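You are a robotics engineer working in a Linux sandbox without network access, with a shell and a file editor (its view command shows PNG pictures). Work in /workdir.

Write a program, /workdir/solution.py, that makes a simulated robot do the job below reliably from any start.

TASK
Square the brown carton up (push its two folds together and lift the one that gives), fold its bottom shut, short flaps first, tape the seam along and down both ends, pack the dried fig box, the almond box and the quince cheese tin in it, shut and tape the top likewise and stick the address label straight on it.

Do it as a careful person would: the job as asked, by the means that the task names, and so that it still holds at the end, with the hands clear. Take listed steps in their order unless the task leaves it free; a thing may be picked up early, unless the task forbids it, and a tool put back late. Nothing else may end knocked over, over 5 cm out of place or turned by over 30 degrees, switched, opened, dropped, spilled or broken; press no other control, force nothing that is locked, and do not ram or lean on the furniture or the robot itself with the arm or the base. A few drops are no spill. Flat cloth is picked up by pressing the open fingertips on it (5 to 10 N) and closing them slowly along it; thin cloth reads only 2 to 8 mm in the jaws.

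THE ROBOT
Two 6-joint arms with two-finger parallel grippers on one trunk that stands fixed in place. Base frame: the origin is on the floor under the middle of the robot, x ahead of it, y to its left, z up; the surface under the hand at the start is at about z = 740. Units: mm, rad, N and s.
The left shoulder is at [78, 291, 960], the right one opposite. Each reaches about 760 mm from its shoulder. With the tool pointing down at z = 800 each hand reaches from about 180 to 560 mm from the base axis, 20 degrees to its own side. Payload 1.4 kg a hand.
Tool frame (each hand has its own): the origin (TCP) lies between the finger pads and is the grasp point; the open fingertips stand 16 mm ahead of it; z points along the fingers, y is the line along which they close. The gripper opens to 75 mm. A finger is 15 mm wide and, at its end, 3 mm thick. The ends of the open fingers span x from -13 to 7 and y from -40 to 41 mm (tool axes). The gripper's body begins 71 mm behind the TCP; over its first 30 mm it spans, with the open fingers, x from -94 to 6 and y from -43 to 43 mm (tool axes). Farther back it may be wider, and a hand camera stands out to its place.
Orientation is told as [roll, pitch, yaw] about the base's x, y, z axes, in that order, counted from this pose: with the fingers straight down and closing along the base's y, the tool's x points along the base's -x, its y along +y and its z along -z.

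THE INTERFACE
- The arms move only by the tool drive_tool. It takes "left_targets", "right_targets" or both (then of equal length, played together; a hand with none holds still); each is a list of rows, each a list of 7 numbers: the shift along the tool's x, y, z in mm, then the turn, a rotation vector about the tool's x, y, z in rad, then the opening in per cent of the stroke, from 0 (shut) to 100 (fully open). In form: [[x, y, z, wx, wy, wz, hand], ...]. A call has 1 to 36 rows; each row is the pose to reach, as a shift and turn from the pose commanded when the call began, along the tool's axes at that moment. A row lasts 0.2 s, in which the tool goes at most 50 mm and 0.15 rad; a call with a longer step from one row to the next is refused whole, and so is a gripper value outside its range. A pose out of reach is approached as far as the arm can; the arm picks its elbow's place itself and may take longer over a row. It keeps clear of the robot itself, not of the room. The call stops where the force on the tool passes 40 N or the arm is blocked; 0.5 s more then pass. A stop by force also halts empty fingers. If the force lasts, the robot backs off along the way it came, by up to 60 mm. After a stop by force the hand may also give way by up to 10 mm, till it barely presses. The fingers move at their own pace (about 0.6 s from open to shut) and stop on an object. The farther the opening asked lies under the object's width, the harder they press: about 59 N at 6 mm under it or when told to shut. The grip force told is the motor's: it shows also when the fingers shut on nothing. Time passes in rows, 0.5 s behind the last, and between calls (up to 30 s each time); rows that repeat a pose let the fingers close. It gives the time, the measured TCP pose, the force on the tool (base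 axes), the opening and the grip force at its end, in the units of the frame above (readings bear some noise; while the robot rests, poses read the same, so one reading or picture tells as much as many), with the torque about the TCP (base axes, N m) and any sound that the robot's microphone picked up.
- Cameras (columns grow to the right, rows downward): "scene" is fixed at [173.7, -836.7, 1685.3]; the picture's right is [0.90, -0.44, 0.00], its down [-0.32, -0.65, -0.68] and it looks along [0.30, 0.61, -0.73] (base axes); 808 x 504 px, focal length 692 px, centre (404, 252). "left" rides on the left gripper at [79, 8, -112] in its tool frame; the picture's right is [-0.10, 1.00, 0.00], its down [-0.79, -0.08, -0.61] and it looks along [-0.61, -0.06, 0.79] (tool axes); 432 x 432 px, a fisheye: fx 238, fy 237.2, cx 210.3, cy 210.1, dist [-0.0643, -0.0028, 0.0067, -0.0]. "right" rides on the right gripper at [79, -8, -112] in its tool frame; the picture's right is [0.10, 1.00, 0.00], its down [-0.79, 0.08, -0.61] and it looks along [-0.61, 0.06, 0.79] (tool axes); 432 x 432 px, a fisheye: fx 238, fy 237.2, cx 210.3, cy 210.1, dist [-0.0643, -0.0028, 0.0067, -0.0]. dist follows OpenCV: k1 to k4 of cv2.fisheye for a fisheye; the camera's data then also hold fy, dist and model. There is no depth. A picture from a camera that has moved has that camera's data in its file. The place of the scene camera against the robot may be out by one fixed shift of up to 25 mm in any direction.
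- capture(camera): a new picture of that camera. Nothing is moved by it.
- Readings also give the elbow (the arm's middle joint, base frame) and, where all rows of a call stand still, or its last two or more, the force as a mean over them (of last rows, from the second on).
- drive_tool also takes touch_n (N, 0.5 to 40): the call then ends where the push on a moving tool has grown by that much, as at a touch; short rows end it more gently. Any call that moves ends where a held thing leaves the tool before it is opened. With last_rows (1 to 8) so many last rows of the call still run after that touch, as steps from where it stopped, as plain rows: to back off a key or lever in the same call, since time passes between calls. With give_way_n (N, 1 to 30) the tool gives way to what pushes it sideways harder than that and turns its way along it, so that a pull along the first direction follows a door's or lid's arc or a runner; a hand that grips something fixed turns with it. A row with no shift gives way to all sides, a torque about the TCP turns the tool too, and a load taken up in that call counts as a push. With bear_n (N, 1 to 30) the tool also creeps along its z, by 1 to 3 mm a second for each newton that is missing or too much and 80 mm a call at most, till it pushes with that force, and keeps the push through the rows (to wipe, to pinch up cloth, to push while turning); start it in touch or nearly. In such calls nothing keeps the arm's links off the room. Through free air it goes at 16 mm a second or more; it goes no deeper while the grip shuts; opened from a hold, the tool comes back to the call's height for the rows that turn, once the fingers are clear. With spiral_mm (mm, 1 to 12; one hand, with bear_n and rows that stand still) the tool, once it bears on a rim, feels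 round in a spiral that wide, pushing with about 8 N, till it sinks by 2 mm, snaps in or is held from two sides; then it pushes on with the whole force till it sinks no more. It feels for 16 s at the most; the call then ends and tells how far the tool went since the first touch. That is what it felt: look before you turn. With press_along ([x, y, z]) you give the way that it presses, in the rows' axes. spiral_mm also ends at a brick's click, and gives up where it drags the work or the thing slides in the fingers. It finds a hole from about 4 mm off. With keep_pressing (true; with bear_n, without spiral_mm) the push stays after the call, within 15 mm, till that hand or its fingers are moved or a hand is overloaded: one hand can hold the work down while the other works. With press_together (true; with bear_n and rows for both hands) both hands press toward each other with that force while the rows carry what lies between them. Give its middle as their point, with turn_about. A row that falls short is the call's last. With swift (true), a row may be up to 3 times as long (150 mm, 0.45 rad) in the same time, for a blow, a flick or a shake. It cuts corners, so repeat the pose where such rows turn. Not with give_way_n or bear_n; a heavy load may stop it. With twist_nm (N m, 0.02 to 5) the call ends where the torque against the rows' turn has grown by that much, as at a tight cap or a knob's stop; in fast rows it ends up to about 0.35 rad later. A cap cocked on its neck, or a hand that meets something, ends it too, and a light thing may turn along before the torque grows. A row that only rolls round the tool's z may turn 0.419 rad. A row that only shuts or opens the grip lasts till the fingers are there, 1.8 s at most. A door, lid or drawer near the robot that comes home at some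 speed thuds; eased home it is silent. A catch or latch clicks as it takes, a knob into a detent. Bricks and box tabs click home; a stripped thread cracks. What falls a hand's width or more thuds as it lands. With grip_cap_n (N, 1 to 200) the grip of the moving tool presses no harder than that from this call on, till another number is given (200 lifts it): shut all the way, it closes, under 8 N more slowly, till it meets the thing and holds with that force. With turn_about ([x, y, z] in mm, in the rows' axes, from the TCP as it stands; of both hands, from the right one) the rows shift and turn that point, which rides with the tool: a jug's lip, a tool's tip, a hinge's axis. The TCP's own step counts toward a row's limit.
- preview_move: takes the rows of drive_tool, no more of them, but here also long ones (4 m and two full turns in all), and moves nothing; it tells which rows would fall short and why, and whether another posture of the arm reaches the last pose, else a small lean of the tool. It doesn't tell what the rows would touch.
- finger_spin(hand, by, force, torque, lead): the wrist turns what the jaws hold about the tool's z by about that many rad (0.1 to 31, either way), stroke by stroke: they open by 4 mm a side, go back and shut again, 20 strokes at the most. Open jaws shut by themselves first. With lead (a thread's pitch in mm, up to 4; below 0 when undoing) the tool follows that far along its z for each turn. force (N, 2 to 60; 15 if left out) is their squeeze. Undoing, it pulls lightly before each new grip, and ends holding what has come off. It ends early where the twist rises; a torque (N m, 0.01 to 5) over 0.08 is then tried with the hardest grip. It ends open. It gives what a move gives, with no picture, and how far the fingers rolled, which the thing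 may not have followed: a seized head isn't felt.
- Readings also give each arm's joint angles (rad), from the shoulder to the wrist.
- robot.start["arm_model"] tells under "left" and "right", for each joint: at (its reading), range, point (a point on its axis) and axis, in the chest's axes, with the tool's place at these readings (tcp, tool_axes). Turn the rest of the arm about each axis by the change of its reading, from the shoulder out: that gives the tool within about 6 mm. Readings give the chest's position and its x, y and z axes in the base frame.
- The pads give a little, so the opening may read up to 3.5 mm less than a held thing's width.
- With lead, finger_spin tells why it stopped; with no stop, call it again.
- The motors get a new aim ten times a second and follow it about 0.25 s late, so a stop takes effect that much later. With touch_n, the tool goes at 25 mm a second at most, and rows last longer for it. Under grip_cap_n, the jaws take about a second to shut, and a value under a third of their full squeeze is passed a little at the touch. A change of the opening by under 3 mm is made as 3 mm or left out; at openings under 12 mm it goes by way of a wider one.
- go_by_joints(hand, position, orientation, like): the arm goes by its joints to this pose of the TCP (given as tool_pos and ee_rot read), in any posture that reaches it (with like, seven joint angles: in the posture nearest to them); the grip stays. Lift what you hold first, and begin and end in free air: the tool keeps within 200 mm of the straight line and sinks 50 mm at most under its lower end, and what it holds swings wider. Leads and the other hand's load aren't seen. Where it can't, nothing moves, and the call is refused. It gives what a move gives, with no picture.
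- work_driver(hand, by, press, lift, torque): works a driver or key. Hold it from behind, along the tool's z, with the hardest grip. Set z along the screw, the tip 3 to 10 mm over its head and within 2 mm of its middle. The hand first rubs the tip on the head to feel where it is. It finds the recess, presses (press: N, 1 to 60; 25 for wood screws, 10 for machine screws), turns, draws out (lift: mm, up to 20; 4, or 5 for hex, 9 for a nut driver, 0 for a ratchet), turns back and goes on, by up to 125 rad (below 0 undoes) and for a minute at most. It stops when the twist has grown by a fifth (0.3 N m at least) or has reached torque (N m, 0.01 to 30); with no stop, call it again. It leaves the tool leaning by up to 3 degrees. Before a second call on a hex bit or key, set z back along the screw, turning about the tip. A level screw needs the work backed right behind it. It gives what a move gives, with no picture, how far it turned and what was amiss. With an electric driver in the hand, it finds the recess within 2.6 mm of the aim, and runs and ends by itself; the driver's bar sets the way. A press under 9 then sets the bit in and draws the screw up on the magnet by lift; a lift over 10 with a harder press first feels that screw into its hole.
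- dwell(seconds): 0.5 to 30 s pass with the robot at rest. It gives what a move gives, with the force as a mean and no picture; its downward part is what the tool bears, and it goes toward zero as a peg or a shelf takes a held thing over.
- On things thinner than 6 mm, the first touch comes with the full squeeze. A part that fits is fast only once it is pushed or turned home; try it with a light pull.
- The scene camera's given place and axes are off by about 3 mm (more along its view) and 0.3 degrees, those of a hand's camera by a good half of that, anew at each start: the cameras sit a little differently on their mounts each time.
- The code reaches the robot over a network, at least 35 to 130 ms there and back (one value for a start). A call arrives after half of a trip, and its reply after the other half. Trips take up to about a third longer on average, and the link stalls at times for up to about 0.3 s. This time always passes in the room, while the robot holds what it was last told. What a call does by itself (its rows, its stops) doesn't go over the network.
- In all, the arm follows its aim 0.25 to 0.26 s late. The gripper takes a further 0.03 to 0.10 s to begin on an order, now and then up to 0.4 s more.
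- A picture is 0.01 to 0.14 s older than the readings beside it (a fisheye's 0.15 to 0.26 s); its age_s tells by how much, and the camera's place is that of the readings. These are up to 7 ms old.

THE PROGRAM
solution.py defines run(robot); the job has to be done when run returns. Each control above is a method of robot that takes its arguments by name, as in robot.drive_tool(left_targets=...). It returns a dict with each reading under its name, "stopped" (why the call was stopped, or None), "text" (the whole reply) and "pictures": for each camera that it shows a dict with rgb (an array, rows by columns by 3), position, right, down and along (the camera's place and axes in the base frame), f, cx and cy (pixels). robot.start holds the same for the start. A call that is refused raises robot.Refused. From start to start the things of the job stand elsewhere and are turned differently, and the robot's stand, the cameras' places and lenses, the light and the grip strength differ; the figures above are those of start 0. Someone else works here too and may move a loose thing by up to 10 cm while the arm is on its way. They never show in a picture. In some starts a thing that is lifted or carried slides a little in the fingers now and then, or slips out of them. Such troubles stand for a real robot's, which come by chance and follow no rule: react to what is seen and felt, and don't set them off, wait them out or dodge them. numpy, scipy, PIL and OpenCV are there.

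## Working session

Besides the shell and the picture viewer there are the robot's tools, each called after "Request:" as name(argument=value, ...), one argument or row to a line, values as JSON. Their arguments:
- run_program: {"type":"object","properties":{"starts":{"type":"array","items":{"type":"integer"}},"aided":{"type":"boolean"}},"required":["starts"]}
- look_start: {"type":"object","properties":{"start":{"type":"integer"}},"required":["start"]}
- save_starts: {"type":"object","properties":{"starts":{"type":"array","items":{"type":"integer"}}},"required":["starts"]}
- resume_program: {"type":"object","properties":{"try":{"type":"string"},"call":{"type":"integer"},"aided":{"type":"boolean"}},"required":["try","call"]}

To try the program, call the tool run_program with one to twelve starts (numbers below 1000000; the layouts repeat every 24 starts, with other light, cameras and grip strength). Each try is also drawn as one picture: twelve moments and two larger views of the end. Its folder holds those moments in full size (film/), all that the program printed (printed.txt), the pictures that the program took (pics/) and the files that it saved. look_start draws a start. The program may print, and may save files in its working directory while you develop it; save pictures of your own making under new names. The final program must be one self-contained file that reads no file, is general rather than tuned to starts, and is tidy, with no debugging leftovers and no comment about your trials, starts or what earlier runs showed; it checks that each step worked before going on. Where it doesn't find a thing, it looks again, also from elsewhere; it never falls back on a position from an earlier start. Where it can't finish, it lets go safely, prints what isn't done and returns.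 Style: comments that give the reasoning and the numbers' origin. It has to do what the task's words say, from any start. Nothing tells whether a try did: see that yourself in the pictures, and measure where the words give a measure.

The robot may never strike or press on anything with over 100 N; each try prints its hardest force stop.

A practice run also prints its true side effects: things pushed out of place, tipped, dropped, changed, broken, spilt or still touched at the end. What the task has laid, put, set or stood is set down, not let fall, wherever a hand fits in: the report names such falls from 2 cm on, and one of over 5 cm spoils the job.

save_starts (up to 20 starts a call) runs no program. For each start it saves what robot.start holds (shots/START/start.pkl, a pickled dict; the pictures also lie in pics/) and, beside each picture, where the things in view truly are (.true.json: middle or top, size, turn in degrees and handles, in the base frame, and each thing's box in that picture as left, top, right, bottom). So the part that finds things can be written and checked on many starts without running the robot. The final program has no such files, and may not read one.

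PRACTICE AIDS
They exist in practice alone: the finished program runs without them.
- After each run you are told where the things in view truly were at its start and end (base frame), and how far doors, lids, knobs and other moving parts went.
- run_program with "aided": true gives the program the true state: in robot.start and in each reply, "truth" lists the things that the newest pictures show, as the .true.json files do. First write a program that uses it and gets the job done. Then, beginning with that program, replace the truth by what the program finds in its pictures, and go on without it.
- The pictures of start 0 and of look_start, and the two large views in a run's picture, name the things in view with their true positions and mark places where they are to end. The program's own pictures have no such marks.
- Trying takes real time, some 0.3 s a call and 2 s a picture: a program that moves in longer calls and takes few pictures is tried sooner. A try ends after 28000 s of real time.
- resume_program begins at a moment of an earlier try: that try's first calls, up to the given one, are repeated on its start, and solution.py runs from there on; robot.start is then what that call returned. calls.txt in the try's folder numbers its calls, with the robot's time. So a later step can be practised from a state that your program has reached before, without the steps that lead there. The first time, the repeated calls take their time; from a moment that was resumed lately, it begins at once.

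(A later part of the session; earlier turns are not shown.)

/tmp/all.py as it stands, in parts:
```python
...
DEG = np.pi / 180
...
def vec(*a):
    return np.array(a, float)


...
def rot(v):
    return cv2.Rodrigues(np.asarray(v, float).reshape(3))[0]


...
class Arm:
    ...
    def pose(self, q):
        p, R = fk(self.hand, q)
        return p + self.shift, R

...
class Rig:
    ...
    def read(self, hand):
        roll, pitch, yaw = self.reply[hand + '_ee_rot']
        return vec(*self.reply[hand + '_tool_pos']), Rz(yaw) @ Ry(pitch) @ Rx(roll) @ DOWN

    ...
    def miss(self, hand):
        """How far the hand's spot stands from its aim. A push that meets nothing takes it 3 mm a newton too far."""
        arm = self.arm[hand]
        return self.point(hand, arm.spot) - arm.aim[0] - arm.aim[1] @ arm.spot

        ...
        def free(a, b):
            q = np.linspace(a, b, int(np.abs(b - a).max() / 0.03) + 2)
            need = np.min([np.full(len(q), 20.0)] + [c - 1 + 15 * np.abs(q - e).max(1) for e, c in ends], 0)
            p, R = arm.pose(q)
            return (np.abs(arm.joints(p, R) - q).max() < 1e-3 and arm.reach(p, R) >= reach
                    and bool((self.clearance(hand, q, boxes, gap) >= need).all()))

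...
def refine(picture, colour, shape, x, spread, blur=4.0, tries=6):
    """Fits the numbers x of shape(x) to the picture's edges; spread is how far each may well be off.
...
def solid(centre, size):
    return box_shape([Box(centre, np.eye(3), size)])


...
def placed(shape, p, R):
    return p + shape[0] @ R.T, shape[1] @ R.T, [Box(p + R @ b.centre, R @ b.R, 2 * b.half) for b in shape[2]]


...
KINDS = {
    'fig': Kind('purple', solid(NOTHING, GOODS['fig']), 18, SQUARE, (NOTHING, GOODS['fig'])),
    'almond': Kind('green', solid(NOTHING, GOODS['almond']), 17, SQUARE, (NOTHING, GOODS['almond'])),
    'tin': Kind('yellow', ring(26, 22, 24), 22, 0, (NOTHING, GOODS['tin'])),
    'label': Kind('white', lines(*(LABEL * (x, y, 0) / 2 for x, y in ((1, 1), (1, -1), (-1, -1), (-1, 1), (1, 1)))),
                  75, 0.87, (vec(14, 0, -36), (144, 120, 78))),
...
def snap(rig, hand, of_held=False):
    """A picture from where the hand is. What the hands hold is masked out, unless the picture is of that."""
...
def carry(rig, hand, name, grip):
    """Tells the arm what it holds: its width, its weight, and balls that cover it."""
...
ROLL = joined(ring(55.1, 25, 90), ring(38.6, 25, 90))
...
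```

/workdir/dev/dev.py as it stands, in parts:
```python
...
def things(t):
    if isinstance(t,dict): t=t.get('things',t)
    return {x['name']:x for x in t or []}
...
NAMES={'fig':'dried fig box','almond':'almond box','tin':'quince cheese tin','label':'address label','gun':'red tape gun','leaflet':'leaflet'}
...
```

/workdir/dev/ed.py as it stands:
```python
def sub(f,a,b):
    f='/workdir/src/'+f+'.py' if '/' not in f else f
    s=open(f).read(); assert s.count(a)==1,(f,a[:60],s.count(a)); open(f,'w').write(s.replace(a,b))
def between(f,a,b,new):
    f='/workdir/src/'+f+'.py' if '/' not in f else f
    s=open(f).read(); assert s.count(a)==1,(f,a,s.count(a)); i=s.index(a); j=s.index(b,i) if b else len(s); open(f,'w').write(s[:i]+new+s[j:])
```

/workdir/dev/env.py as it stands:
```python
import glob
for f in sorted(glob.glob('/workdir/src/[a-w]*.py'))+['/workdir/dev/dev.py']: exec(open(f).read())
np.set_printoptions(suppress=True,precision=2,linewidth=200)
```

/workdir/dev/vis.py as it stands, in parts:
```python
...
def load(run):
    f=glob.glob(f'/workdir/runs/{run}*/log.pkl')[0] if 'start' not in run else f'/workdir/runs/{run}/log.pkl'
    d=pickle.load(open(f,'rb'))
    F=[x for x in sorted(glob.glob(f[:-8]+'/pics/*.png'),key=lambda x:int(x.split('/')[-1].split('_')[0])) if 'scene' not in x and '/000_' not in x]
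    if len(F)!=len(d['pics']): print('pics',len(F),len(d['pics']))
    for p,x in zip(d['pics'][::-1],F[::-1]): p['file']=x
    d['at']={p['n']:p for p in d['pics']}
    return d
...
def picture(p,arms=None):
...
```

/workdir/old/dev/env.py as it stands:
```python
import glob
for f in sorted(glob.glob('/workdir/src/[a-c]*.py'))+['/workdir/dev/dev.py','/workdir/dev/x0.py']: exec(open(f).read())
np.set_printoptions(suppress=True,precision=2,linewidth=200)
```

View /workdir/v/s.png

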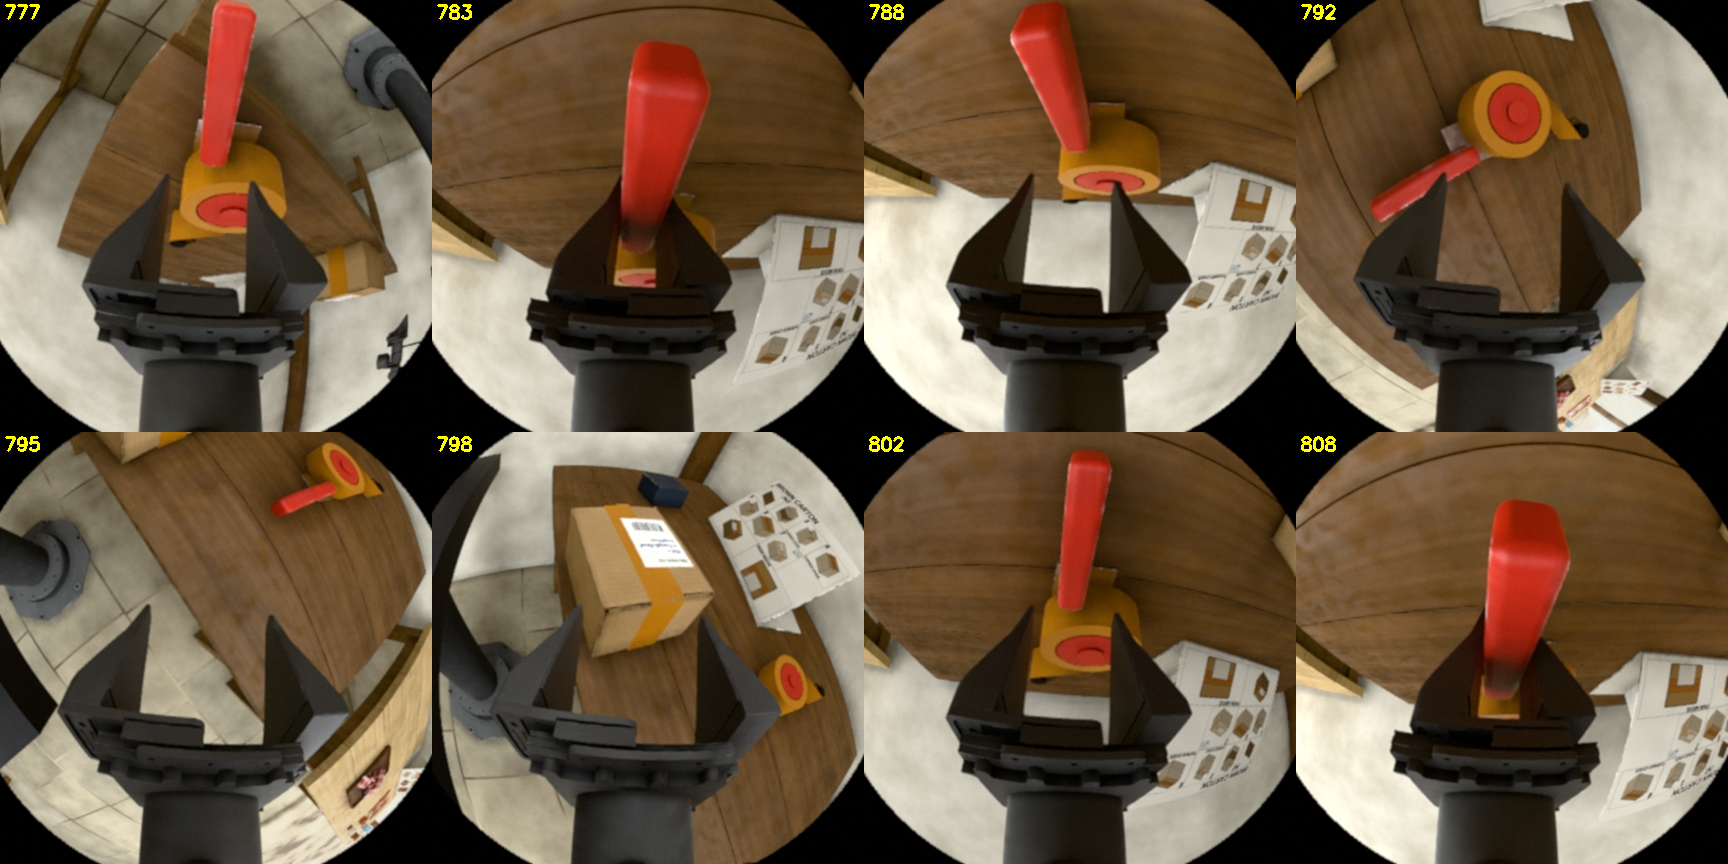

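```bash
cd /workdir && ls dev; grep -n "measure_grip" dev/*.py | head; sed -n 1,200p dev/dev.py | cut -c1-220
```

```text
B
L
S
b.sh
base.py
cal6.py
calfit.py
calls.py
col.py
common.py
dev.py
drift.py
dry.py
e1.py
e2.py
e3.py
e4.py
e5.py
e6.py
e7.py
e8.py
ed.py
ends.py
env.py
errfit.py
fake.py
gfit.py
gfit2.py
gfit3.py
goods.py
gp.py
guard.py
guard2.py
hb.py
lag.py
lay.py
lay2.py
layouts.py
lb.py
lw.py
mg.py
mk.sh
mk24.py
mksurveys.py
ov.py
ovl.py
pick_survey.py
pk.py
pk2.py
places.py
places2.py
r1.py
rig2.py
rips.py
s1.py
s2.py
s3.py
s4.py
s5.py
s6.py
search_tape.py
shares.py
sheet.py
shift6
sq.py
surveys.pkl
sw.py
t1.py
t2.py
tc.py
tinv.py
tp.py
v1.py
v2.py
v3.py
v4.py
v5.py
v6.py
v7.py
v8.py
vis.py
x0.py
x1.py
x2.py
x3.py
x4.py
x5.py
x6.py
x7.py
x8.py
y1.py
y2.py
y3.py
y4.py
y5.py
y6.py
y7.py
y8.py
y9.py
z1.py
z2.py
z3.py
z4.py
z5.py
z6.py
dev/fake.py:47:ns.update(snap=lambda *a:None,carton_in=lambda p,c,*a:_F(c),carton_near=lambda p,c,*a:_F(c),find=_find,search=lambda g,h,n,p:g.things[n],measure_grip=lambda *a:None,swing=lambda s,w:s[0][1].flaps[UP,w],refit=lambda p,c:_F(c),taped=lambda g,*a:[g.touched.clear()],in_carton=lambda g,n:not g.arm[OWNER[n]].holding and norm((g.things[n].p-g.carton.p)[:2])<150 and not aim_camera(g,OWNER[n],g.carton.p,Z,260),show=lambda *a:None)


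# ================= dev only
import pickle, contextlib, time as _time
CAL6={'left': {'off': [0.003, 0.01336, -0.00106, 0.05125, 0.0129, -0.01617], 'base': [13.87, 1.57, 0.2], 'eye': [-0.78425, 0.1867, -1.87198, -0.00441, -0.00619, 0.00025]}, 'right': {'off': [0.01306, 0.00241, -0.00057, -0
KNOWN={'arm_model','stopped','text','time','chest position','chest axes','pictures','truth','taken','stops so far'}
LOG=dict(log=[],pics=[],marks=[])
def things(t):
    if isinstance(t,dict): t=t.get('things',t)
    return {x['name']:x for x in t or []}
OCREASE={'front':55.5,'back':55.5,'left':52.,'right':52.}; OWALLS=('front','left','back','right'); OEND={'bottom':-1,'top':1}
class OldCarton:
    """Frame: x from the bottom to the top, y along the front wall toward the left wall, z from front to back.

    The origin is where the middle will be once it is square, fixed to the front wall.
    """

    def __init__(self, p, R, skew=np.pi / 2, flaps=None):
        self.p, self.R, self.skew = p, R, skew
        self.flaps = dict(flaps or {(e, w): 0.0 for e in OEND for w in OWALLS})

    def copy(self, **change):
        twin = OldCarton(self.p, self.R, self.skew, self.flaps)
        twin.__dict__.update(change)
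        return twin

    def place(self, x, y, z):
        return self.p + self.R @ vec(x, y, z)

    def wall(self, name):
        """Middle, direction along it, outward normal and length of a wall, in the base frame."""
        rise = vec(0, -np.cos(self.skew), np.sin(self.skew))
        a, b = vec(0, LONG / 2, -SHORT / 2), vec(0, -LONG / 2, -SHORT / 2)
        start, end = {'front': (b, a), 'left': (a, a + rise * SHORT), 'back': (a + rise * SHORT, b + rise * SHORT),
                      'right': (b + rise * SHORT, b)}[name]
        along = unit(end - start)
        out = np.cross(along, X)
        return self.p + self.R @ ((start + end + out * BOARD) / 2), self.R @ along, self.R @ out, norm(end - start)

    def hinge(self, end, name):
        """Middle of a flap's crease, the flap's direction when open, and the wall's outward normal."""
        middle, _, out, _ = self.wall(name)
        up = self.R[:, 0] * OEND[end]
        return middle + up * OCREASE[name], up, out

    def on_flap(self, end, name, angle, radius, lift=0.0):
        """A point at this radius from the crease, `lift` off the flap's outer face, with the flap at this angle."""
        crease, up, out = self.hinge(end, name)
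        c, s = np.cos(angle), np.sin(angle)
        return crease + (up * c - out * s) * radius + (out * c + up * s) * (lift + BOARD / 2)

    def panels(self):
        """The twelve boards as boxes: first axis away from the carton's middle, second along the wall."""
        boxes = {}
        for name in OWALLS:
            middle, along, out, length = self.wall(name)
            boxes[name] = Box(middle, np.column_stack([self.R[:, 0], along, out]), (2 * OCREASE[name], length, BOARD))
            for end in OEND:
                crease, up, _ = self.hinge(end, name)
                c, s = np.cos(self.flaps[end, name]), np.sin(self.flaps[end, name])
                R = np.column_stack([up * c - out * s, along, out * c + up * s])
                boxes[end, name] = Box(crease + R[:, 0] * FLAP / 2, R, (FLAP, length - 6, BOARD))
        return boxes

    def boxes(self):
        return list(self.panels().values())

def old_carton(T):
    c=OldCarton(np.zeros(3),np.eye(3)); c.known=set()
    for w in ('right','left','back'):
        t=T.get(f'brown carton {w} wall')
        if t: c.skew=(180-t['now'] if w=='back' else t['now'])*DEG
    A=[];B=[]
    for e in OEND:
        for w in OWALLS:
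            t=T.get(f'brown carton {w} {e} flap')
            if t:
                c.known.add((e,w)); c.flaps[e,w]=t['now']*DEG; A+=[c.hinge(e,w)[0],c.panels()[e,w].centre]; B+=[t['pivot'],t['centre']]
    for w in OWALLS[1:]:
        t=T.get(f'brown carton {w} wall')
        if t: A.append(c.wall(w)[0]); B.append(t['centre'])
    if len(A)<4: return None
    A=np.array(A);B=np.array(B,float); r,_=Rotation.align_vectors(B-B.mean(0),A-A.mean(0)); c.R=r.as_matrix(); c.p=B.mean(0)-c.R@A.mean(0)
    return c
def true_carton(T,like=None):
    "new-frame carton; labelled as near to `like` as can be"
    o=old_carton(T or {})
    if o is None: return None
    L=like.R if like else (np.eye(3) if abs(o.R[2,0])>.7 else Ry(-np.pi/2))
    Rs=[np.column_stack([np.cross(o.R[:,1]*sy,o.R[:,0]*sz),o.R[:,1]*sy,o.R[:,0]*sz]) for sy in(1,-1) for sz in(1,-1)]
    R=max(Rs,key=lambda R:np.trace(L.T@R)); f,b=o.wall('front')[0],o.wall('back')[0]; d=R.T@(b-f); d*=np.sign(d[0])
    c=Carton((f+b)/2,R,np.arctan2(d[0]-BOARD,-d[1]),like.flaps if like else None); c.known=set()
    for w in WALLS:
        ow=min(OWALLS,key=lambda k:norm(o.wall(k)[0]-c.wall(w)[0]))
        for e in (UP,LOW):
            oe='top' if (o.R[:,0]@R[:,2])*e>0 else 'bottom'
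            if (oe,ow) in o.known: c.flaps[e,w]=o.flaps[oe,ow]; c.known.add((e,w))
    known=c.known; del c.known; true_carton.known=known
    return c
def tell(c,known=None,low=True):
    if c is None: return '-'
    f=lambda e:' '.join(f"{w[0]}{c.flaps[e,w]/DEG:.0f}" if known is None or (e,w) in known else w[0]+'?' for w in WALLS)
    tilt=np.arccos(np.clip(c.R[2,2],-1,1))/DEG
    return f"c={np.round(c.p).astype(int)} yaw {c.yaw/DEG:.1f} skew {c.skew/DEG:.0f}"+(f" tilt {tilt:.0f}" if tilt>1.5 else '')+f" UP {f(UP)}"+(f" LOW {f(LOW)}" if low else '')
def brief(t,like=None):
    c=true_carton(things(t),like); return tell(c,true_carton.known if c else None)
NAMES={'fig':'dried fig box','almond':'almond box','tin':'quince cheese tin','label':'address label','gun':'red tape gun','leaflet':'leaflet'}
def gun_truth(T):
    t=T['red tape gun']; R=Rz(t['yaw']*DEG); return vec(*t['centre'])+R@vec(36.5,10.5,0),R
def truepose(T,n):
    t=T.get(NAMES[n])
    if not t: return None
    if n=='gun': p,R=gun_truth(T); return p,heading(R[:,0])
    a=t['yaw']*DEG+(SQUARE if n in('label','leaflet') else 0); p=vec(*t['centre'])
    if n=='leaflet': p=p-level(a)*96.5; p[2]=741
    return p,a
class Spy:
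    """wraps the robot: logs every call"""
    def __init__(s,robot): s.robot=robot; s.start=robot.start; s.Refused=robot.Refused; s.n=0; s.truth={}; s.t=0
    def __getattr__(s,name):
        def call(**kw):
            r=getattr(s.robot,name)(**kw); s.n+=1; s.t=r.get('time',s.t)
            LOG['log'].append(dict(name=name,n=s.n,r={k:v for k,v in r.items() if k not in('pictures','truth','text')},kw={k:v for k,v in kw.items() if 'targets' not in k}))
            for k in r:
                if (k not in KNOWN and not k.startswith(('left','right','stopped'))) or 'short' in k or 'out of reach' in k:
                    if r[k] not in('rip','rip, rip'): print(f'   >> #{s.n} t={s.t:.0f}',k,':',str(r[k])[:160])
            if r.get('stopped'): print(f'   STOP #{s.n}',r['stopped'][:110])
            if name=='capture': s.truth=things(r.get('truth'))
            return r
        return call
G=dict(gauge=np.zeros(3),depth=0,rig=None,quiet=False)
def show(g,h,tag=''):
    p,R=g.at(h); a=g.arm[h]; c,Q=a.aim; s=a.spot
    print(f"   {tag:8s} {h[0]} spot {np.round(p+R@s)} err {np.round(p+R@s-c-Q@s,1)} {np.round(rotvec(R@Q.T)/DEG,1)} w {g.opening(h)}")
def keep(g,name,more=None):
    st=pickle.dumps(dict(arm={h:g.arm[h].__dict__ for h in HANDS},c=g.carton and g.carton.__dict__,table=g.table.__dict__,
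        things={k:(b.p,b.yaw) if isinstance(b,Thing) else b.__dict__ for k,b in g.things.items()},more=more,gauge=G['gauge'],extra={k:getattr(g,k) for k in getattr(g,'KEEP',())}))
    LOG['marks'].append((name,g.robot.n,st)); print(f'== mark {name} call {g.robot.n} t={g.reply["time"]:.0f} cpu {_time.process_time():.0f}')
def _box(d): return Box(d['centre'],d['R'],d['half']*2)
def restore(robot,st):
    if not st: G['rig']=Rig(robot); return G['rig']
    g=Rig.__new__(Rig); g.touched=set(); g.homes={}; g.robot,g.reply,g.rng,g.arm=robot,robot.start,np.random.default_rng(0),{h:Arm(h) for h in HANDS}
    for h in HANDS: g.arm[h].__dict__.update(st['arm'][h])
    g.carton=Carton(**st['c']); g.table=_box(st['table']); g.more=st['more']; G['gauge']=st['gauge']; g.__dict__.update(st['extra'])
    g.things={k:_box(v) if isinstance(v,dict) else Thing(k,*v) for k,v in st['things'].items()}; G['rig']=g
    return g
def _fmt(a):
    if isinstance(a,Thing): return f'{a.name}@{np.round(a.p[:2]).astype(int)}{a.yaw/DEG:.0f}'
    if isinstance(a,Carton): return f'carton@{np.round(a.p[:2]).astype(int)}'
    if isinstance(a,(list,tuple)): return '('+' '.join(map(_fmt,a))+')' if len(a)<7 else '..'
    if isinstance(a,np.ndarray): return str(np.round(a).astype(int)) if a.ndim==1 else 'R'
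    if isinstance(a,float): return f'{a/DEG:.0f}d' if abs(a)<3.3 else f'{a:.0f}'
    return str(a) if isinstance(a,(str,int,np.integer)) else '.'
def hooks():
    N=globals()
    def patch(name,make): N[name]=make(N[name])
    def traced(f):
        @wraps(f)
        def w(g,*a,**k):
            print(f"{'  '*G['depth']}{f.__name__} {' '.join(map(_fmt,a))} t={g.robot.t:.0f} #{g.robot.n}"); G['depth']+=1
            try: return f(g,*a,**k)
            finally: G['depth']-=1
        return w
    for n in TRACED:
        if n in N: patch(n,traced)
    def _snap(f):
        def w(g,h,*a):
            p=f(g,h,*a); A=g.arm[h]
            LOG['pics'].append(dict(n=g.robot.n,cam=h,data={k:v for k,v in p.data.items() if k!='rgb'},arm=pickle.loads(pickle.dumps(A.__dict__)),reading=p.reading,free=np.packbits(p.free),
                truth=list(g.robot.truth.values()),prior=g.carton and dict(g.carton.__dict__),at={k:g.at(k) for k in HANDS},things={k:(b.p,b.yaw) for k,b in g.things.items() if isinstance(b,Thing)})); return p
        return w
    def _in(f):
        def w(p,c,*a):
            fit=f(p,c,*a); g=G['rig']; t=true_carton(g.robot.truth,fit.carton if fit else c); kn=true_carton.known if t else None
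            txt=f'     [#{g.robot.n} {p.hand[0]}] '+(f'{tell(fit.carton,None,False)} m{fit.matched:.0f} s{fit.share:.2f}' if fit else 'NO FIT')
            if t and fit:
                k=fit.carton; txt+=f" | err {np.round(k.p-t.p-G['gauge']).astype(int)} {np.round(rotvec(k.R@t.R.T)/DEG,1)} sk{(k.skew-t.skew)/DEG:.0f} "+' '.join(f'{(k.flaps[UP,w]-t.flaps[UP,w])/DEG:.0f}' if (UP,w) in kn
            elif t: txt+=' | true '+tell(t,kn)
            print(txt); return fit
        return w
    def _look(f):
        def w(g,h):
            T=set(g.touched)-{"lid"}; k=f(g,h); t=true_carton(g.robot.truth,k)
            if T and t: print('      =>',' '.join(f"{x} {k.flaps[UP,x]/DEG:.0f} (true {t.flaps[UP,x]/DEG:.0f})" for x in T))
            return k
        return w
    def _label(f):
        def w(p,P,R,*a):
            r=f(p,P,R,*a); g=G['rig']; t=g.robot.truth.get('address label'); tc=true_carton(g.robot.truth,g.carton)
            print(f'     [#{g.robot.n}] label',r and (np.round(r[0]-P,1),round((r[1]-heading(R[:,0]))/DEG,1)),'true',t and tc and (np.round(seam(tc)[1]@(vec(*t['centre'])-seam(tc)[0]),1),round(wrap((t['yaw']+90)*DEG-labe
        return w
    if not DRY: patch('label_in',_label)
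    def _locate(f):
        def w(P,n,*a):
            r=f(P,n,*a); g=G['rig']; t=truepose(g.robot.truth,n)
            if len(P)==1 or not r: print(f'     [#{g.robot.n}]',_fmt(r) if r else n+' NONE',*(['err',np.round(r.p-t[0]-G['gauge'],1),round(wrap(r.yaw-t[1],np.pi)/DEG*(n!='tin'),1)] if r and t else []))
            return r
        return w
    def _survey(f):
        @wraps(f)
```

```bash
cd /workdir && export OMP_NUM_THREADS=1 && cat dev/mg.py; nproc; cat > dev/mg2.py <<'E'
# measure_grip on the gun in the carrying grip, against truth
exec(open('/workdir/dev/vis.py').read())
HANDLE=solid(vec(-125, -27, 0), (127, 21, 24))
def fitg(pic,arm,colour,shape,all_pivots):
    place,turn=arm.grip; p,R=arm.pose(pic.reading+arm.offset)
    def seen(x):
        own = R @ rot(vec(0, x[3], 0)) @ turn.T
        return placed(shape, p + R @ x[:3] - own @ place, own)
    for pivots in all_pivots:
        fit = max((refine(pic, colour, seen, (slide, 0, 0, pivot), (6, 1.5, 3, 0.08), 12) for slide, pivot in product((0, -12, 12, -24, 24), pivots)), key=lambda fit: fit.score)
        if fit.share > 0.7 and fit.matched > 9: break
    own=R @ rot(vec(0, fit.x[3], 0)) @ turn.T
    return fit,p+R@fit.x[:3]-own@place,own
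if __name__=='__main__':
  for run in sys.argv[1:]:
    for f in sorted(glob.glob(f'/workdir/runs/{run}*/log.pkl')):
        r=f.split('/')[-2]; d=load(r)
        for p in d['pics']:
            a=p['arm']
            if a['holding']=='gun' and a['grip'][1][0,0]<0 and p['cam']=='right':
                pic=picture(p); t=things(p['truth']).get('red tape gun')
                if not t: continue
                s=f"{r[4:]:9s}#{p['n']:<4d} lean {np.arcsin(a['grip'][1][0,2])/DEG:3.0f} true tilt {t.get('tilt')}"
                for colour,shape in (('brown',ROLL),('red',HANDLE)):
                    fit,P,own=fitg(pic,pic.arm,colour,shape,((0,),(-0.17, 0.17, -0.34, 0.34)))
                    e=(P-own@vec(36.5,10.5,0)-vec(*t['centre']))@own
                    s+=f" | x {fit.x[0]:4.0f} {fit.x[2]:3.0f} piv {fit.x[3]/DEG:4.0f} m{fit.matched:3.0f} s{fit.share:.2f} tilt {np.arcsin(own[2,0])/DEG:3.0f} err {np.round(e).astype(int)}"
                print(s)
E
python3 dev/mg2.py 088 087
```

```text
exec(open('/workdir/dev/vis.py').read())
import types
for run in sorted(sum([glob.glob(f'/workdir/runs/{a}*') for a in sys.argv[1:]],[])):
    d=load(run.split('/')[-1]); out=[]
    for i,p in enumerate(d['pics']):
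        name=p['arm']['holding']
        if name not in ('fig','almond','tin') or (d['pics'][i-1]['n']==p['n']-1): continue
        pic=picture(p); arm=pic.arm; place,turn=arm.grip
        colour, shape = {'gun': ('brown', ROLL), 'tin': ('brown', ring(26, 22, 60))}.get(name, (KINDS[name].colour, KINDS[name].shape))
        P,R=arm.pose(pic.reading+arm.offset)
        def seen(x):
            own = R @ rot(vec(0, x[3], 0)) @ turn.T
            return placed(shape, P + R @ x[:3] - own @ place, own)
        fit=max([refine(pic, colour, seen, (slide, 0, 0, 0), (6, 1.5, 3, 0.08), 12) for slide in (0, -12, 12, -24, 24)],key=lambda f:f.score)
        out.append(f"{name[:3]}#{p['n']} m{fit.matched:.0f} s{fit.share:.1f} {fit.x[0]:.0f},{fit.x[2]:.0f},{fit.x[3]/DEG:.0f}")
    print(run[-7:],' | '.join(out))
1
start100 #57   lean   0 true tilt 1 | x    0   0 piv  -10 m  0 s0.00 tilt  10 err [-27   6  19] | x   -2   1 piv   -3 m 18 s0.72 tilt   3 err [-25   5   7]
start100 #811  lean   0 true tilt 1 | x   12  -0 piv   20 m  3 s0.40 tilt -19 err [-28 -10 -28] | x   -4   2 piv   -3 m 18 s0.78 tilt   3 err [-19 -11   5]
start101 #57   lean  24 true tilt 1 | x   -8   1 piv   18 m 12 s0.69 tilt -18 err [ 17  -3 -15] | x   -5   2 piv   -1 m 17 s0.71 tilt   1 err [ 9 -3 -2]
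start101 #783  lean  24 true tilt 0 | x   -1  -0 piv   18 m 19 s0.89 tilt -18 err [  9   5 -16] | x   23  -0 piv    9 m 10 s0.42 tilt  -9 err [-14   5 -21]
start101 #808  lean  24 true tilt 1 | x  -12   0 piv   19 m 18 s0.94 tilt -19 err [ 12   7 -21] | x  -24  -0 piv  -19 m  7 s0.46 tilt  19 err [18  6 15]
start103 #57   lean   0 true tilt 1 | x    0   0 piv  -10 m  0 s0.00 tilt   9 err [-11   2  13] | x   -8  -1 piv   -1 m 18 s0.82 tilt   0 err [-3  3  3]
start103 #753  lean   0 true tilt 1 | x    0   0 piv  -10 m  0 s0.00 tilt   9 err [-9 -1 11] | x   -2  -0 piv    2 m 19 s0.83 tilt  -3 err [-6 -1 -3]
start104 #57   lean   0 true tilt 1 | x    0   0 piv  -10 m  0 s0.00 tilt  10 err [ 5 -2  9] | x   -3   1 piv    0 m 22 s0.92 tilt  -1 err [ 8 -1 -2]
start104 #782  lean   0 true tilt 4 | x    0   0 piv  -10 m  0 s0.00 tilt  10 err [ 1  4 14] | x   -3  -0 piv    2 m 21 s0.88 tilt  -2 err [4 4 3]
start105 #84   lean  16 true tilt 1 | x   -7   2 piv   25 m 15 s0.81 tilt -25 err [ 17   2 -16] | x   11  -0 piv    2 m 16 s0.73 tilt  -1 err [-6  3 -2]
start105 #805  lean   8 true tilt 1 | x    0   0 piv   21 m  9 s0.96 tilt -21 err [  8   0 -24] | x   -1  -1 piv    2 m 18 s0.86 tilt  -2 err [ 2  1 -4]
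start109 #57   lean   0 true tilt 0 | x   26   1 piv  -10 m  6 s0.34 tilt   9 err [-27   3  18] | x   -2   2 piv   -4 m 21 s0.84 tilt   4 err [0 3 6]
start109 #796  lean   0 true tilt 1 | x   10  -1 piv   18 m  2 s0.46 tilt -18 err [-14   1 -23] | x    0   1 piv   -1 m 18 s0.72 tilt   1 err [-10   2   1]
start110 #57   lean  24 true tilt 0 | x   -0  -0 piv   18 m 17 s0.80 tilt -18 err [  0   4 -14] | x  -24  -1 piv   -6 m 10 s0.62 tilt   6 err [19  4 20]
start110 #789  lean  24 true tilt 1 | x  -11   0 piv   16 m 17 s0.94 tilt -16 err [  7   3 -16] | x   -2   1 piv    7 m  9 s0.47 tilt  -7 err [ -2   3 -13]
start78  #57   lean   0 true tilt 0 | x   11  -0 piv   19 m  2 s0.50 tilt -19 err [  0  -3 -18] | x   -3  -1 piv   -2 m 23 s0.96 tilt   2 err [ 9 -2  5]
start78  #452  lean   0 true tilt 1 | x   11  -0 piv   19 m  3 s0.75 tilt -19 err [ -2  -2 -20] | x   -2   0 piv   -1 m 21 s0.88 tilt   1 err [ 6 -2  2]
start91  #57   lean   0 true tilt 0 | x   10  -1 piv   19 m  3 s0.75 tilt -19 err [-24   6 -23] | x   -2   0 piv   -1 m 19 s0.76 tilt   1 err [-17   6   5]
start91  #880  lean   0 true tilt 1 | x   22  -0 piv  -19 m  6 s0.34 tilt  19 err [-38  -1  37] | x   -5   1 piv   -0 m 21 s0.95 tilt   0 err [-15   0   3]
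start96  #57   lean   0 true tilt 1 | x   10  -1 piv   19 m  2 s0.50 tilt -19 err [-11  -4 -17] | x   -4  -0 piv   -1 m 19 s0.83 tilt   1 err [ 0 -5  7]
start96  #780  lean   0 true tilt 1 | x   12  -0 piv   19 m  2 s0.33 tilt -19 err [ -9  -4 -20] | x   -2  -1 piv   -0 m 21 s0.91 tilt   1 err [ 0 -5  5]
start97  #57   lean   0 true tilt 0 | x   15   0 piv   21 m  4 s0.36 tilt -21 err [-24  12 -23] | x   -2   2 piv   -1 m 21 s0.91 tilt   0 err [-12  12   6]
start97  #799  lean   0 true tilt 1 | x   15   0 piv  -20 m  7 s0.44 tilt  20 err [-32   9  35] | x   -0  -0 piv    1 m 18 s0.75 tilt  -1 err [-20   9   1]
start98  #57   lean   0 true tilt 1 | x   12   0 piv   20 m  5 s0.49 tilt -20 err [ -3  -8 -18] | x   -4   1 piv    0 m 19 s0.83 tilt  -0 err [ 9 -8  4]
start98  #794  lean   0 true tilt 1 | x   10  -0 piv   19 m  4 s0.57 tilt -19 err [  0  -6 -19] | x   -5  -1 piv    1 m 20 s0.86 tilt  -1 err [11 -6  2]
start75  #57   lean   8 true tilt 2 | x   25  -0 piv   10 m 13 s0.81 tilt  -8 err [-26 -11  19] | x  -12  -0 piv  -18 m 13 s0.62 tilt  20 err [ 26 -12  51]
start75  #873  lean  16 true tilt 1 | x  -11   0 piv   23 m 17 s1.00 tilt -23 err [ 40 -12  -9] | x    2   0 piv    7 m 16 s0.62 tilt  -7 err [ 25 -13  -8]
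start78  #57   lean   0 true tilt 0 | x   11  -0 piv   19 m  2 s0.50 tilt -20 err [  0  -3 -18] | x   -3   1 piv   -1 m 20 s0.91 tilt   1 err [ 9 -3  2]
start78  #994  lean   0 true tilt 0 | x    0   0 piv  -10 m  0 s0.00 tilt  10 err [ 6 -2 11] | x   -2   0 piv   -3 m 24 s0.96 tilt   2 err [ 7 -3  4]
start82  #57   lean   8 true tilt 1 | x   14   0 piv   10 m  4 s0.61 tilt -10 err [-13   2 -13] | x   -1  -0 piv    0 m 17 s0.85 tilt   0 err [-1  3  1]
start82  #736  lean   8 true tilt 1 | x    0   0 piv   20 m  5 s0.52 tilt -20 err [  1  -2 -21] | x   23  -2 piv    3 m 17 s0.71 tilt  -3 err [-27  -1  -6]
start83  #57   lean   0 true tilt 1 | x    0   0 piv  -10 m  0 s0.00 tilt   9 err [ 3 -2 15] | x   -3   1 piv   -2 m 20 s0.87 tilt   1 err [ 5 -3  6]
start83  #764  lean   0 true tilt 0 | x   13   0 piv   10 m  2 s0.41 tilt -10 err [-15   0 -14] | x   26   2 piv    9 m 13 s0.52 tilt  -8 err [-27  -1 -15]
start84  #57   lean   0 true tilt 1 | x   13   0 piv   20 m  3 s0.43 tilt -20 err [-22   3 -24] | x   -2  -0 piv   -0 m 21 s0.91 tilt  -0 err [-13   2   6]
start84  #775  lean   0 true tilt 1 | x   10  -1 piv   19 m  3 s0.75 tilt -18 err [-24  -5 -26] | x   -3  -1 piv    1 m 19 s0.83 tilt  -1 err [-16  -6   1]
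start89  #57   lean   0 true tilt 0 | x   13   0 piv   20 m  3 s0.37 tilt -20 err [-11   3 -19] | x   -3   1 piv   -1 m 20 s0.83 tilt   1 err [0 4 7]
start89  #771  lean   0 true tilt 1 | x    0   0 piv  -10 m  0 s0.00 tilt  10 err [-5  2 17] | x   -2   2 piv   -1 m 24 s0.96 tilt   2 err [-5  3  6]
start90  #57   lean   0 true tilt 1 | x   26   1 piv  -19 m  8 s0.35 tilt  19 err [-29   3  34] | x   -5   0 piv   -2 m 22 s0.96 tilt   2 err [-3  3  6]
start90  #774  lean   0 true tilt 1 | x   13  -0 piv   20 m  3 s0.31 tilt -20 err [-15  -3 -23] | x   -3  -0 piv    0 m 17 s0.71 tilt  -0 err [-6 -3  3]
start91  #57   lean   0 true tilt 0 | x   10  -1 piv   18 m  3 s0.75 tilt -19 err [-25   6 -22] | x   -2   0 piv   -1 m 19 s0.76 tilt   1 err [-17   6   6]
start92  #57   lean   0 true tilt 0 | x   11  -0 piv   19 m  3 s0.63 tilt -19 err [-18   8 -26] | x   -7   2 piv   -2 m 21 s0.95 tilt   2 err [-6  8  1]
start92  #776  lean   0 true tilt 5 | x   13   0 piv   20 m  3 s0.42 tilt -20 err [-23   4 -22] | x   -2   0 piv   -0 m 19 s0.79 tilt   0 err [-13   4   8]
start93  #57   lean   8 true tilt 1 | x   11   0 piv   10 m  5 s0.64 tilt  -9 err [ -5  -4 -13] | x   -0  -1 piv    1 m 15 s0.75 tilt  -0 err [ 4 -5  0]
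start93  #761  lean   8 true tilt 5 | x    9  -1 piv   21 m  8 s0.61 tilt -21 err [  0  -1 -19] | x  -10  -1 piv    2 m 16 s0.84 tilt  -3 err [14 -2  4]
start94  #57   lean   8 true tilt 1 | x   13  -0 piv   20 m  6 s0.45 tilt -20 err [-10   7 -24] | x    1  -1 piv    0 m 19 s0.83 tilt   0 err [-4  7  4]
start94  #748  lean   8 true tilt 1 | x   10  -0 piv   20 m  5 s0.47 tilt -20 err [-13   1 -27] | x   -0  -2 piv   -1 m 22 s0.92 tilt   1 err [-10   2   2]
start95  #57   lean   0 true tilt 0 | x    0   0 piv  -10 m  0 s0.00 tilt   9 err [ 1  5 13] | x   -4   0 piv    0 m 19 s0.83 tilt  -1 err [4 5 2]
start95  #740  lean   0 true tilt 1 | x   11  -0 piv   19 m  3 s0.71 tilt -19 err [-14   7 -23] | x   -5  -0 piv   -0 m 18 s0.78 tilt   0 err [-4  7  2]
```

```bash
cd /workdir && export OMP_NUM_THREADS=1 && cat > dev/mg3.py <<'E'
# measure_grip on goods and on the gun in the work grip, against truth: prints the odd ones
exec(open('/workdir/dev/mg2.py').read().replace("__name__=='__main__'","0"))
n=0;miss={}
for run in sys.argv[1:]:
    for f in sorted(glob.glob(f'/workdir/runs/{run}*/log.pkl')):
        r=f.split('/')[-2]; d=load(r); L={e['n']:e for e in d['log']}
        for p in d['pics']:
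            a=p['arm']; name=a['holding']
            if name not in ('gun','fig','almond','tin') or name=='gun' and a['grip'][1][0,0]<0: continue
            t=things(p['truth']).get(NAMES[name])
            if not t: continue
            pic=picture(p)
            if not pic.free[150:260,190:230].any() or L[p['n']-1]['name'] in('capture','dwell'): continue
            colour = 'brown' if name in ('gun', 'tin') else KINDS[name].colour
            fit,P,own=fitg(pic,pic.arm,colour,ROLL if name=='gun' else KINDS[name].shape,((0,),(-0.17, 0.17, -0.34, 0.34)))
            ok=fit.share > 0.7 and fit.matched > 9; tilt=np.arccos(own[2,2])/DEG; n+=1
            miss.setdefault(name,[]).append(ok)
            if ok and (abs(fit.x[3])>4*DEG or abs(fit.x[0])>8) or not ok:
                print(f"{r[:3]} {r[9:]:4s}#{p['n']:<4d} {name:6s} ok {ok:d} x {fit.x[0]:4.0f} {fit.x[2]:3.0f} piv {fit.x[3]/DEG:4.0f} m{fit.matched:3.0f} s{fit.share:.2f} tilt {tilt:3.0f} true {t.get('tilt')}")
print(n,{k:(sum(v),len(v)) for k,v in miss.items()})
E
python3 dev/mg3.py 088 087
```

```text
088 100 #85   fig    ok 1 x  -10   3 piv    1 m 29 s0.90 tilt   1 true 1
088 100 #474  fig    ok 1 x   -8   0 piv    8 m 26 s0.71 tilt   8 true 10
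088 101 #86   fig    ok 1 x   -9   3 piv    1 m 33 s1.00 tilt   1 true 1
088 101 #99   almond ok 1 x  -10  -0 piv    1 m 29 s1.00 tilt   1 true 1
088 104 #494  tin    ok 1 x    0  -1 piv  -19 m 13 s0.81 tilt  21 true 9
088 104 #713  gun    ok 1 x    2   0 piv   -5 m110 s1.00 tilt   4 true 4
088 109 #469  fig    ok 0 x   -3  -1 piv   -9 m  9 s0.69 tilt  12 true 8
088 78  #86   fig    ok 1 x   -9   4 piv    1 m 33 s0.97 tilt   1 true 1
088 78  #438  fig    ok 1 x    1   1 piv  -20 m 11 s0.73 tilt  20 true 6
088 91  #472  fig    ok 1 x   -1   0 piv   -9 m 14 s0.93 tilt  12 true 9
088 91  #560  almond ok 0 x    1   1 piv  -10 m 13 s0.46 tilt  10 true 170
088 96  #87   fig    ok 0 x  -10   0 piv    9 m 23 s0.66 tilt   9 true 1
088 97  #459  fig    ok 1 x   -2  -2 piv   -8 m 12 s0.92 tilt  11 true 7
088 98  #456  fig    ok 1 x   -3  -1 piv   -9 m 12 s0.92 tilt  12 true 8
087 75  #134  almond ok 1 x   -8   1 piv    1 m 27 s0.96 tilt   2 true 1
087 75  #689  gun    ok 1 x   -2   7 piv  -15 m111 s0.89 tilt 105 true 102
087 75  #732  gun    ok 1 x   -2   6 piv  -15 m125 s0.98 tilt  14 true 11
087 78  #464  fig    ok 1 x   -1  -0 piv   -9 m 12 s0.92 tilt  12 true 6
087 82  #473  tin    ok 1 x   -7   1 piv   -9 m 12 s0.80 tilt  12 true 8
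087 83  #88   tin    ok 0 x   11  -1 piv  -20 m  8 s0.47 tilt  20 true 1
087 83  #438  fig    ok 1 x   -2   0 piv  -20 m 12 s0.80 tilt  21 true 7
087 84  #85   almond ok 1 x   -8  -0 piv    9 m 21 s0.72 tilt   9 true 1
087 84  #443  fig    ok 0 x  -13  -0 piv   19 m 17 s0.49 tilt  20 true 8
087 84  #464  almond ok 0 x   -7   1 piv    9 m 20 s0.69 tilt   9 true 0
087 89  #443  fig    ok 1 x   -1  -0 piv  -19 m 12 s0.92 tilt  20 true 8
087 89  #691  gun    ok 1 x   11  -1 piv   -1 m 99 s1.00 tilt   1 true 0
087 90  #448  fig    ok 1 x   -2  -1 piv   -9 m 13 s1.00 tilt  11 true 8
087 92  #329  gun    ok 1 x    2   4 piv   -4 m104 s0.97 tilt  94 true 94
087 92  #453  fig    ok 1 x   -2  -1 piv  -19 m 12 s0.92 tilt  20 true 9
087 94  #72   tin    ok 0 x    1  -0 piv    7 m 10 s0.67 tilt   7 true 1
087 94  #415  fig    ok 1 x   -0  -0 piv  -19 m 10 s0.71 tilt  21 true 8
087 95  #427  fig    ok 1 x   -3  -1 piv   -9 m 11 s0.85 tilt  12 true 7
087 95  #482  tin    ok 1 x   -2  -1 piv    9 m 12 s0.75 tilt  12 true 8
224 {'tin': (np.int64(46), 48), 'fig': (np.int64(40), 43), 'gun': (98, 98), 'almond': (np.int64(33), 35)}
```

```bash
cd /workdir && export OMP_NUM_THREADS=1 && cat > /tmp/e.py <<'E'
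exec(open('dev/ed.py').read())
between('g_start',"    colour = 'brown' if name in ('gun', 'tin')","    picture = snap(rig, hand, True)",'''    if name == 'gun' and turn[0, 0] > 0:      # the camera faces its roll, which alone shows enough edge for a wide search
        colour, shape, pivots = 'brown', ROLL, np.arange(-20, 21, 10) * DEG
    else:                                     # in the hand's shade, yellow looks brown
        colour, shape, pivots = 'brown' if name == 'tin' else KINDS[name].colour, KINDS[name].shape, (0,)
''')
between('g_start',"    for pivots in ((0,), (-0.17","def has_slid",'''    fit = max((refine(picture, colour, seen, (slide, 0, 0, pivot), (6, 1.5, 3, 0.08), 12)
               for slide, pivot in product((0, -12, 12, -24, 24), pivots)), key=lambda fit: fit.score)
    if fit.share > 0.72 and fit.matched > 9:
        turn = turn @ rot(vec(0, -fit.x[3], 0))
        carry(rig, hand, name, (place - turn @ fit.x[:3], turn))


''')
E
python3 /tmp/e.py; cat > dev/mg3.py <<'E'
# measure_grip against truth: prints the odd ones
exec(open('/workdir/dev/mg2.py').read().replace("__name__=='__main__'","0"))
n=0;miss={}
for run in sys.argv[1:]:
    for f in sorted(glob.glob(f'/workdir/runs/{run}*/log.pkl')):
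        r=f.split('/')[-2]; d=load(r); L={e['n']:e for e in d['log']}
        for p in d['pics']:
            a=p['arm']; name=a['holding']
            if name not in ('gun','fig','almond','tin'): continue
            t=things(p['truth']).get(NAMES[name])
            if not t: continue
            pic=picture(p)
            if not pic.free[150:260,190:230].any() or L[p['n']-1]['name'] in('capture','dwell'): continue
            roll=name=='gun' and a['grip'][1][0,0]>0
            colour = 'brown' if roll or name=='tin' else KINDS[name].colour
            fit,P,own=fitg(pic,pic.arm,colour,ROLL if roll else KINDS[name].shape,(np.arange(-20,21,10)*DEG if roll else (0,),))
            ok=fit.share > 0.72 and fit.matched > 9; tilt=np.arccos(own[2,2])/DEG; n+=1
            miss.setdefault('roll' if roll else name,[]).append(int(ok))
            if ok and (abs(fit.x[3])>4*DEG or abs(fit.x[0])>10.5):
                print(f"{r[:3]} {r[9:]:4s}#{p['n']:<4d} {'roll' if roll else name:6s} ok {ok:d} x {fit.x[0]:4.0f} {fit.x[2]:3.0f} piv {fit.x[3]/DEG:4.0f} m{fit.matched:3.0f} s{fit.share:.2f} tilt {tilt:3.0f} true {t.get('tilt')}")
print(n,{k:(sum(v),len(v)) for k,v in miss.items()})
E
python3 dev/mg3.py 088 087 085
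```

```text
088 104 #713  roll   ok 1 x    2  -0 piv   -5 m110 s1.00 tilt   5 true 4
088 105 #84   gun    ok 1 x   11  -0 piv    2 m 16 s0.73 tilt   1 true 1
088 91  #296  roll   ok 1 x    1   2 piv   -4 m105 s0.97 tilt  93 true 93
087 75  #689  roll   ok 1 x   -2   7 piv  -15 m112 s0.90 tilt 105 true 102
087 75  #732  roll   ok 1 x   -2   8 piv  -15 m124 s0.99 tilt  14 true 11
087 89  #691  roll   ok 1 x   11  -2 piv   -1 m 99 s1.00 tilt   2 true 0
087 92  #329  roll   ok 1 x    2   4 piv   -5 m105 s0.98 tilt  94 true 94
085 48  #435  roll   ok 1 x    1  -1 piv   -6 m109 s0.99 tilt   6 true 5
085 48  #852  roll   ok 1 x   -0  -2 piv   -4 m106 s0.98 tilt   4 true 2
085 49  #720  roll   ok 1 x    5  -1 piv   -6 m106 s1.00 tilt   5 true 4
085 53  #97   fig    ok 1 x  -12   1 piv    1 m 31 s0.92 tilt   1 true 1
085 56  #57   gun    ok 1 x   -3   2 piv   -4 m 19 s0.76 tilt   4 true 0
085 56  #86   fig    ok 1 x  -11   0 piv   -0 m 30 s0.89 tilt   0 true 1
085 61  #57   gun    ok 1 x  -24   1 piv   -1 m 12 s0.92 tilt   1 true 0
085 61  #72   tin    ok 1 x   -1   1 piv    4 m 12 s0.80 tilt   4 true 0
085 61  #365  roll   ok 1 x   -0   2 piv   -6 m113 s1.00 tilt  96 true 95
085 63  #72   tin    ok 1 x   -1   1 piv    5 m 14 s0.93 tilt   5 true 4
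085 63  #353  roll   ok 1 x    2  -1 piv   -4 m102 s0.94 tilt   5 true 4
420 {'gun': (54, 73), 'tin': (61, 70), 'fig': (45, 62), 'roll': (160, 162), 'almond': (47, 53)}
```

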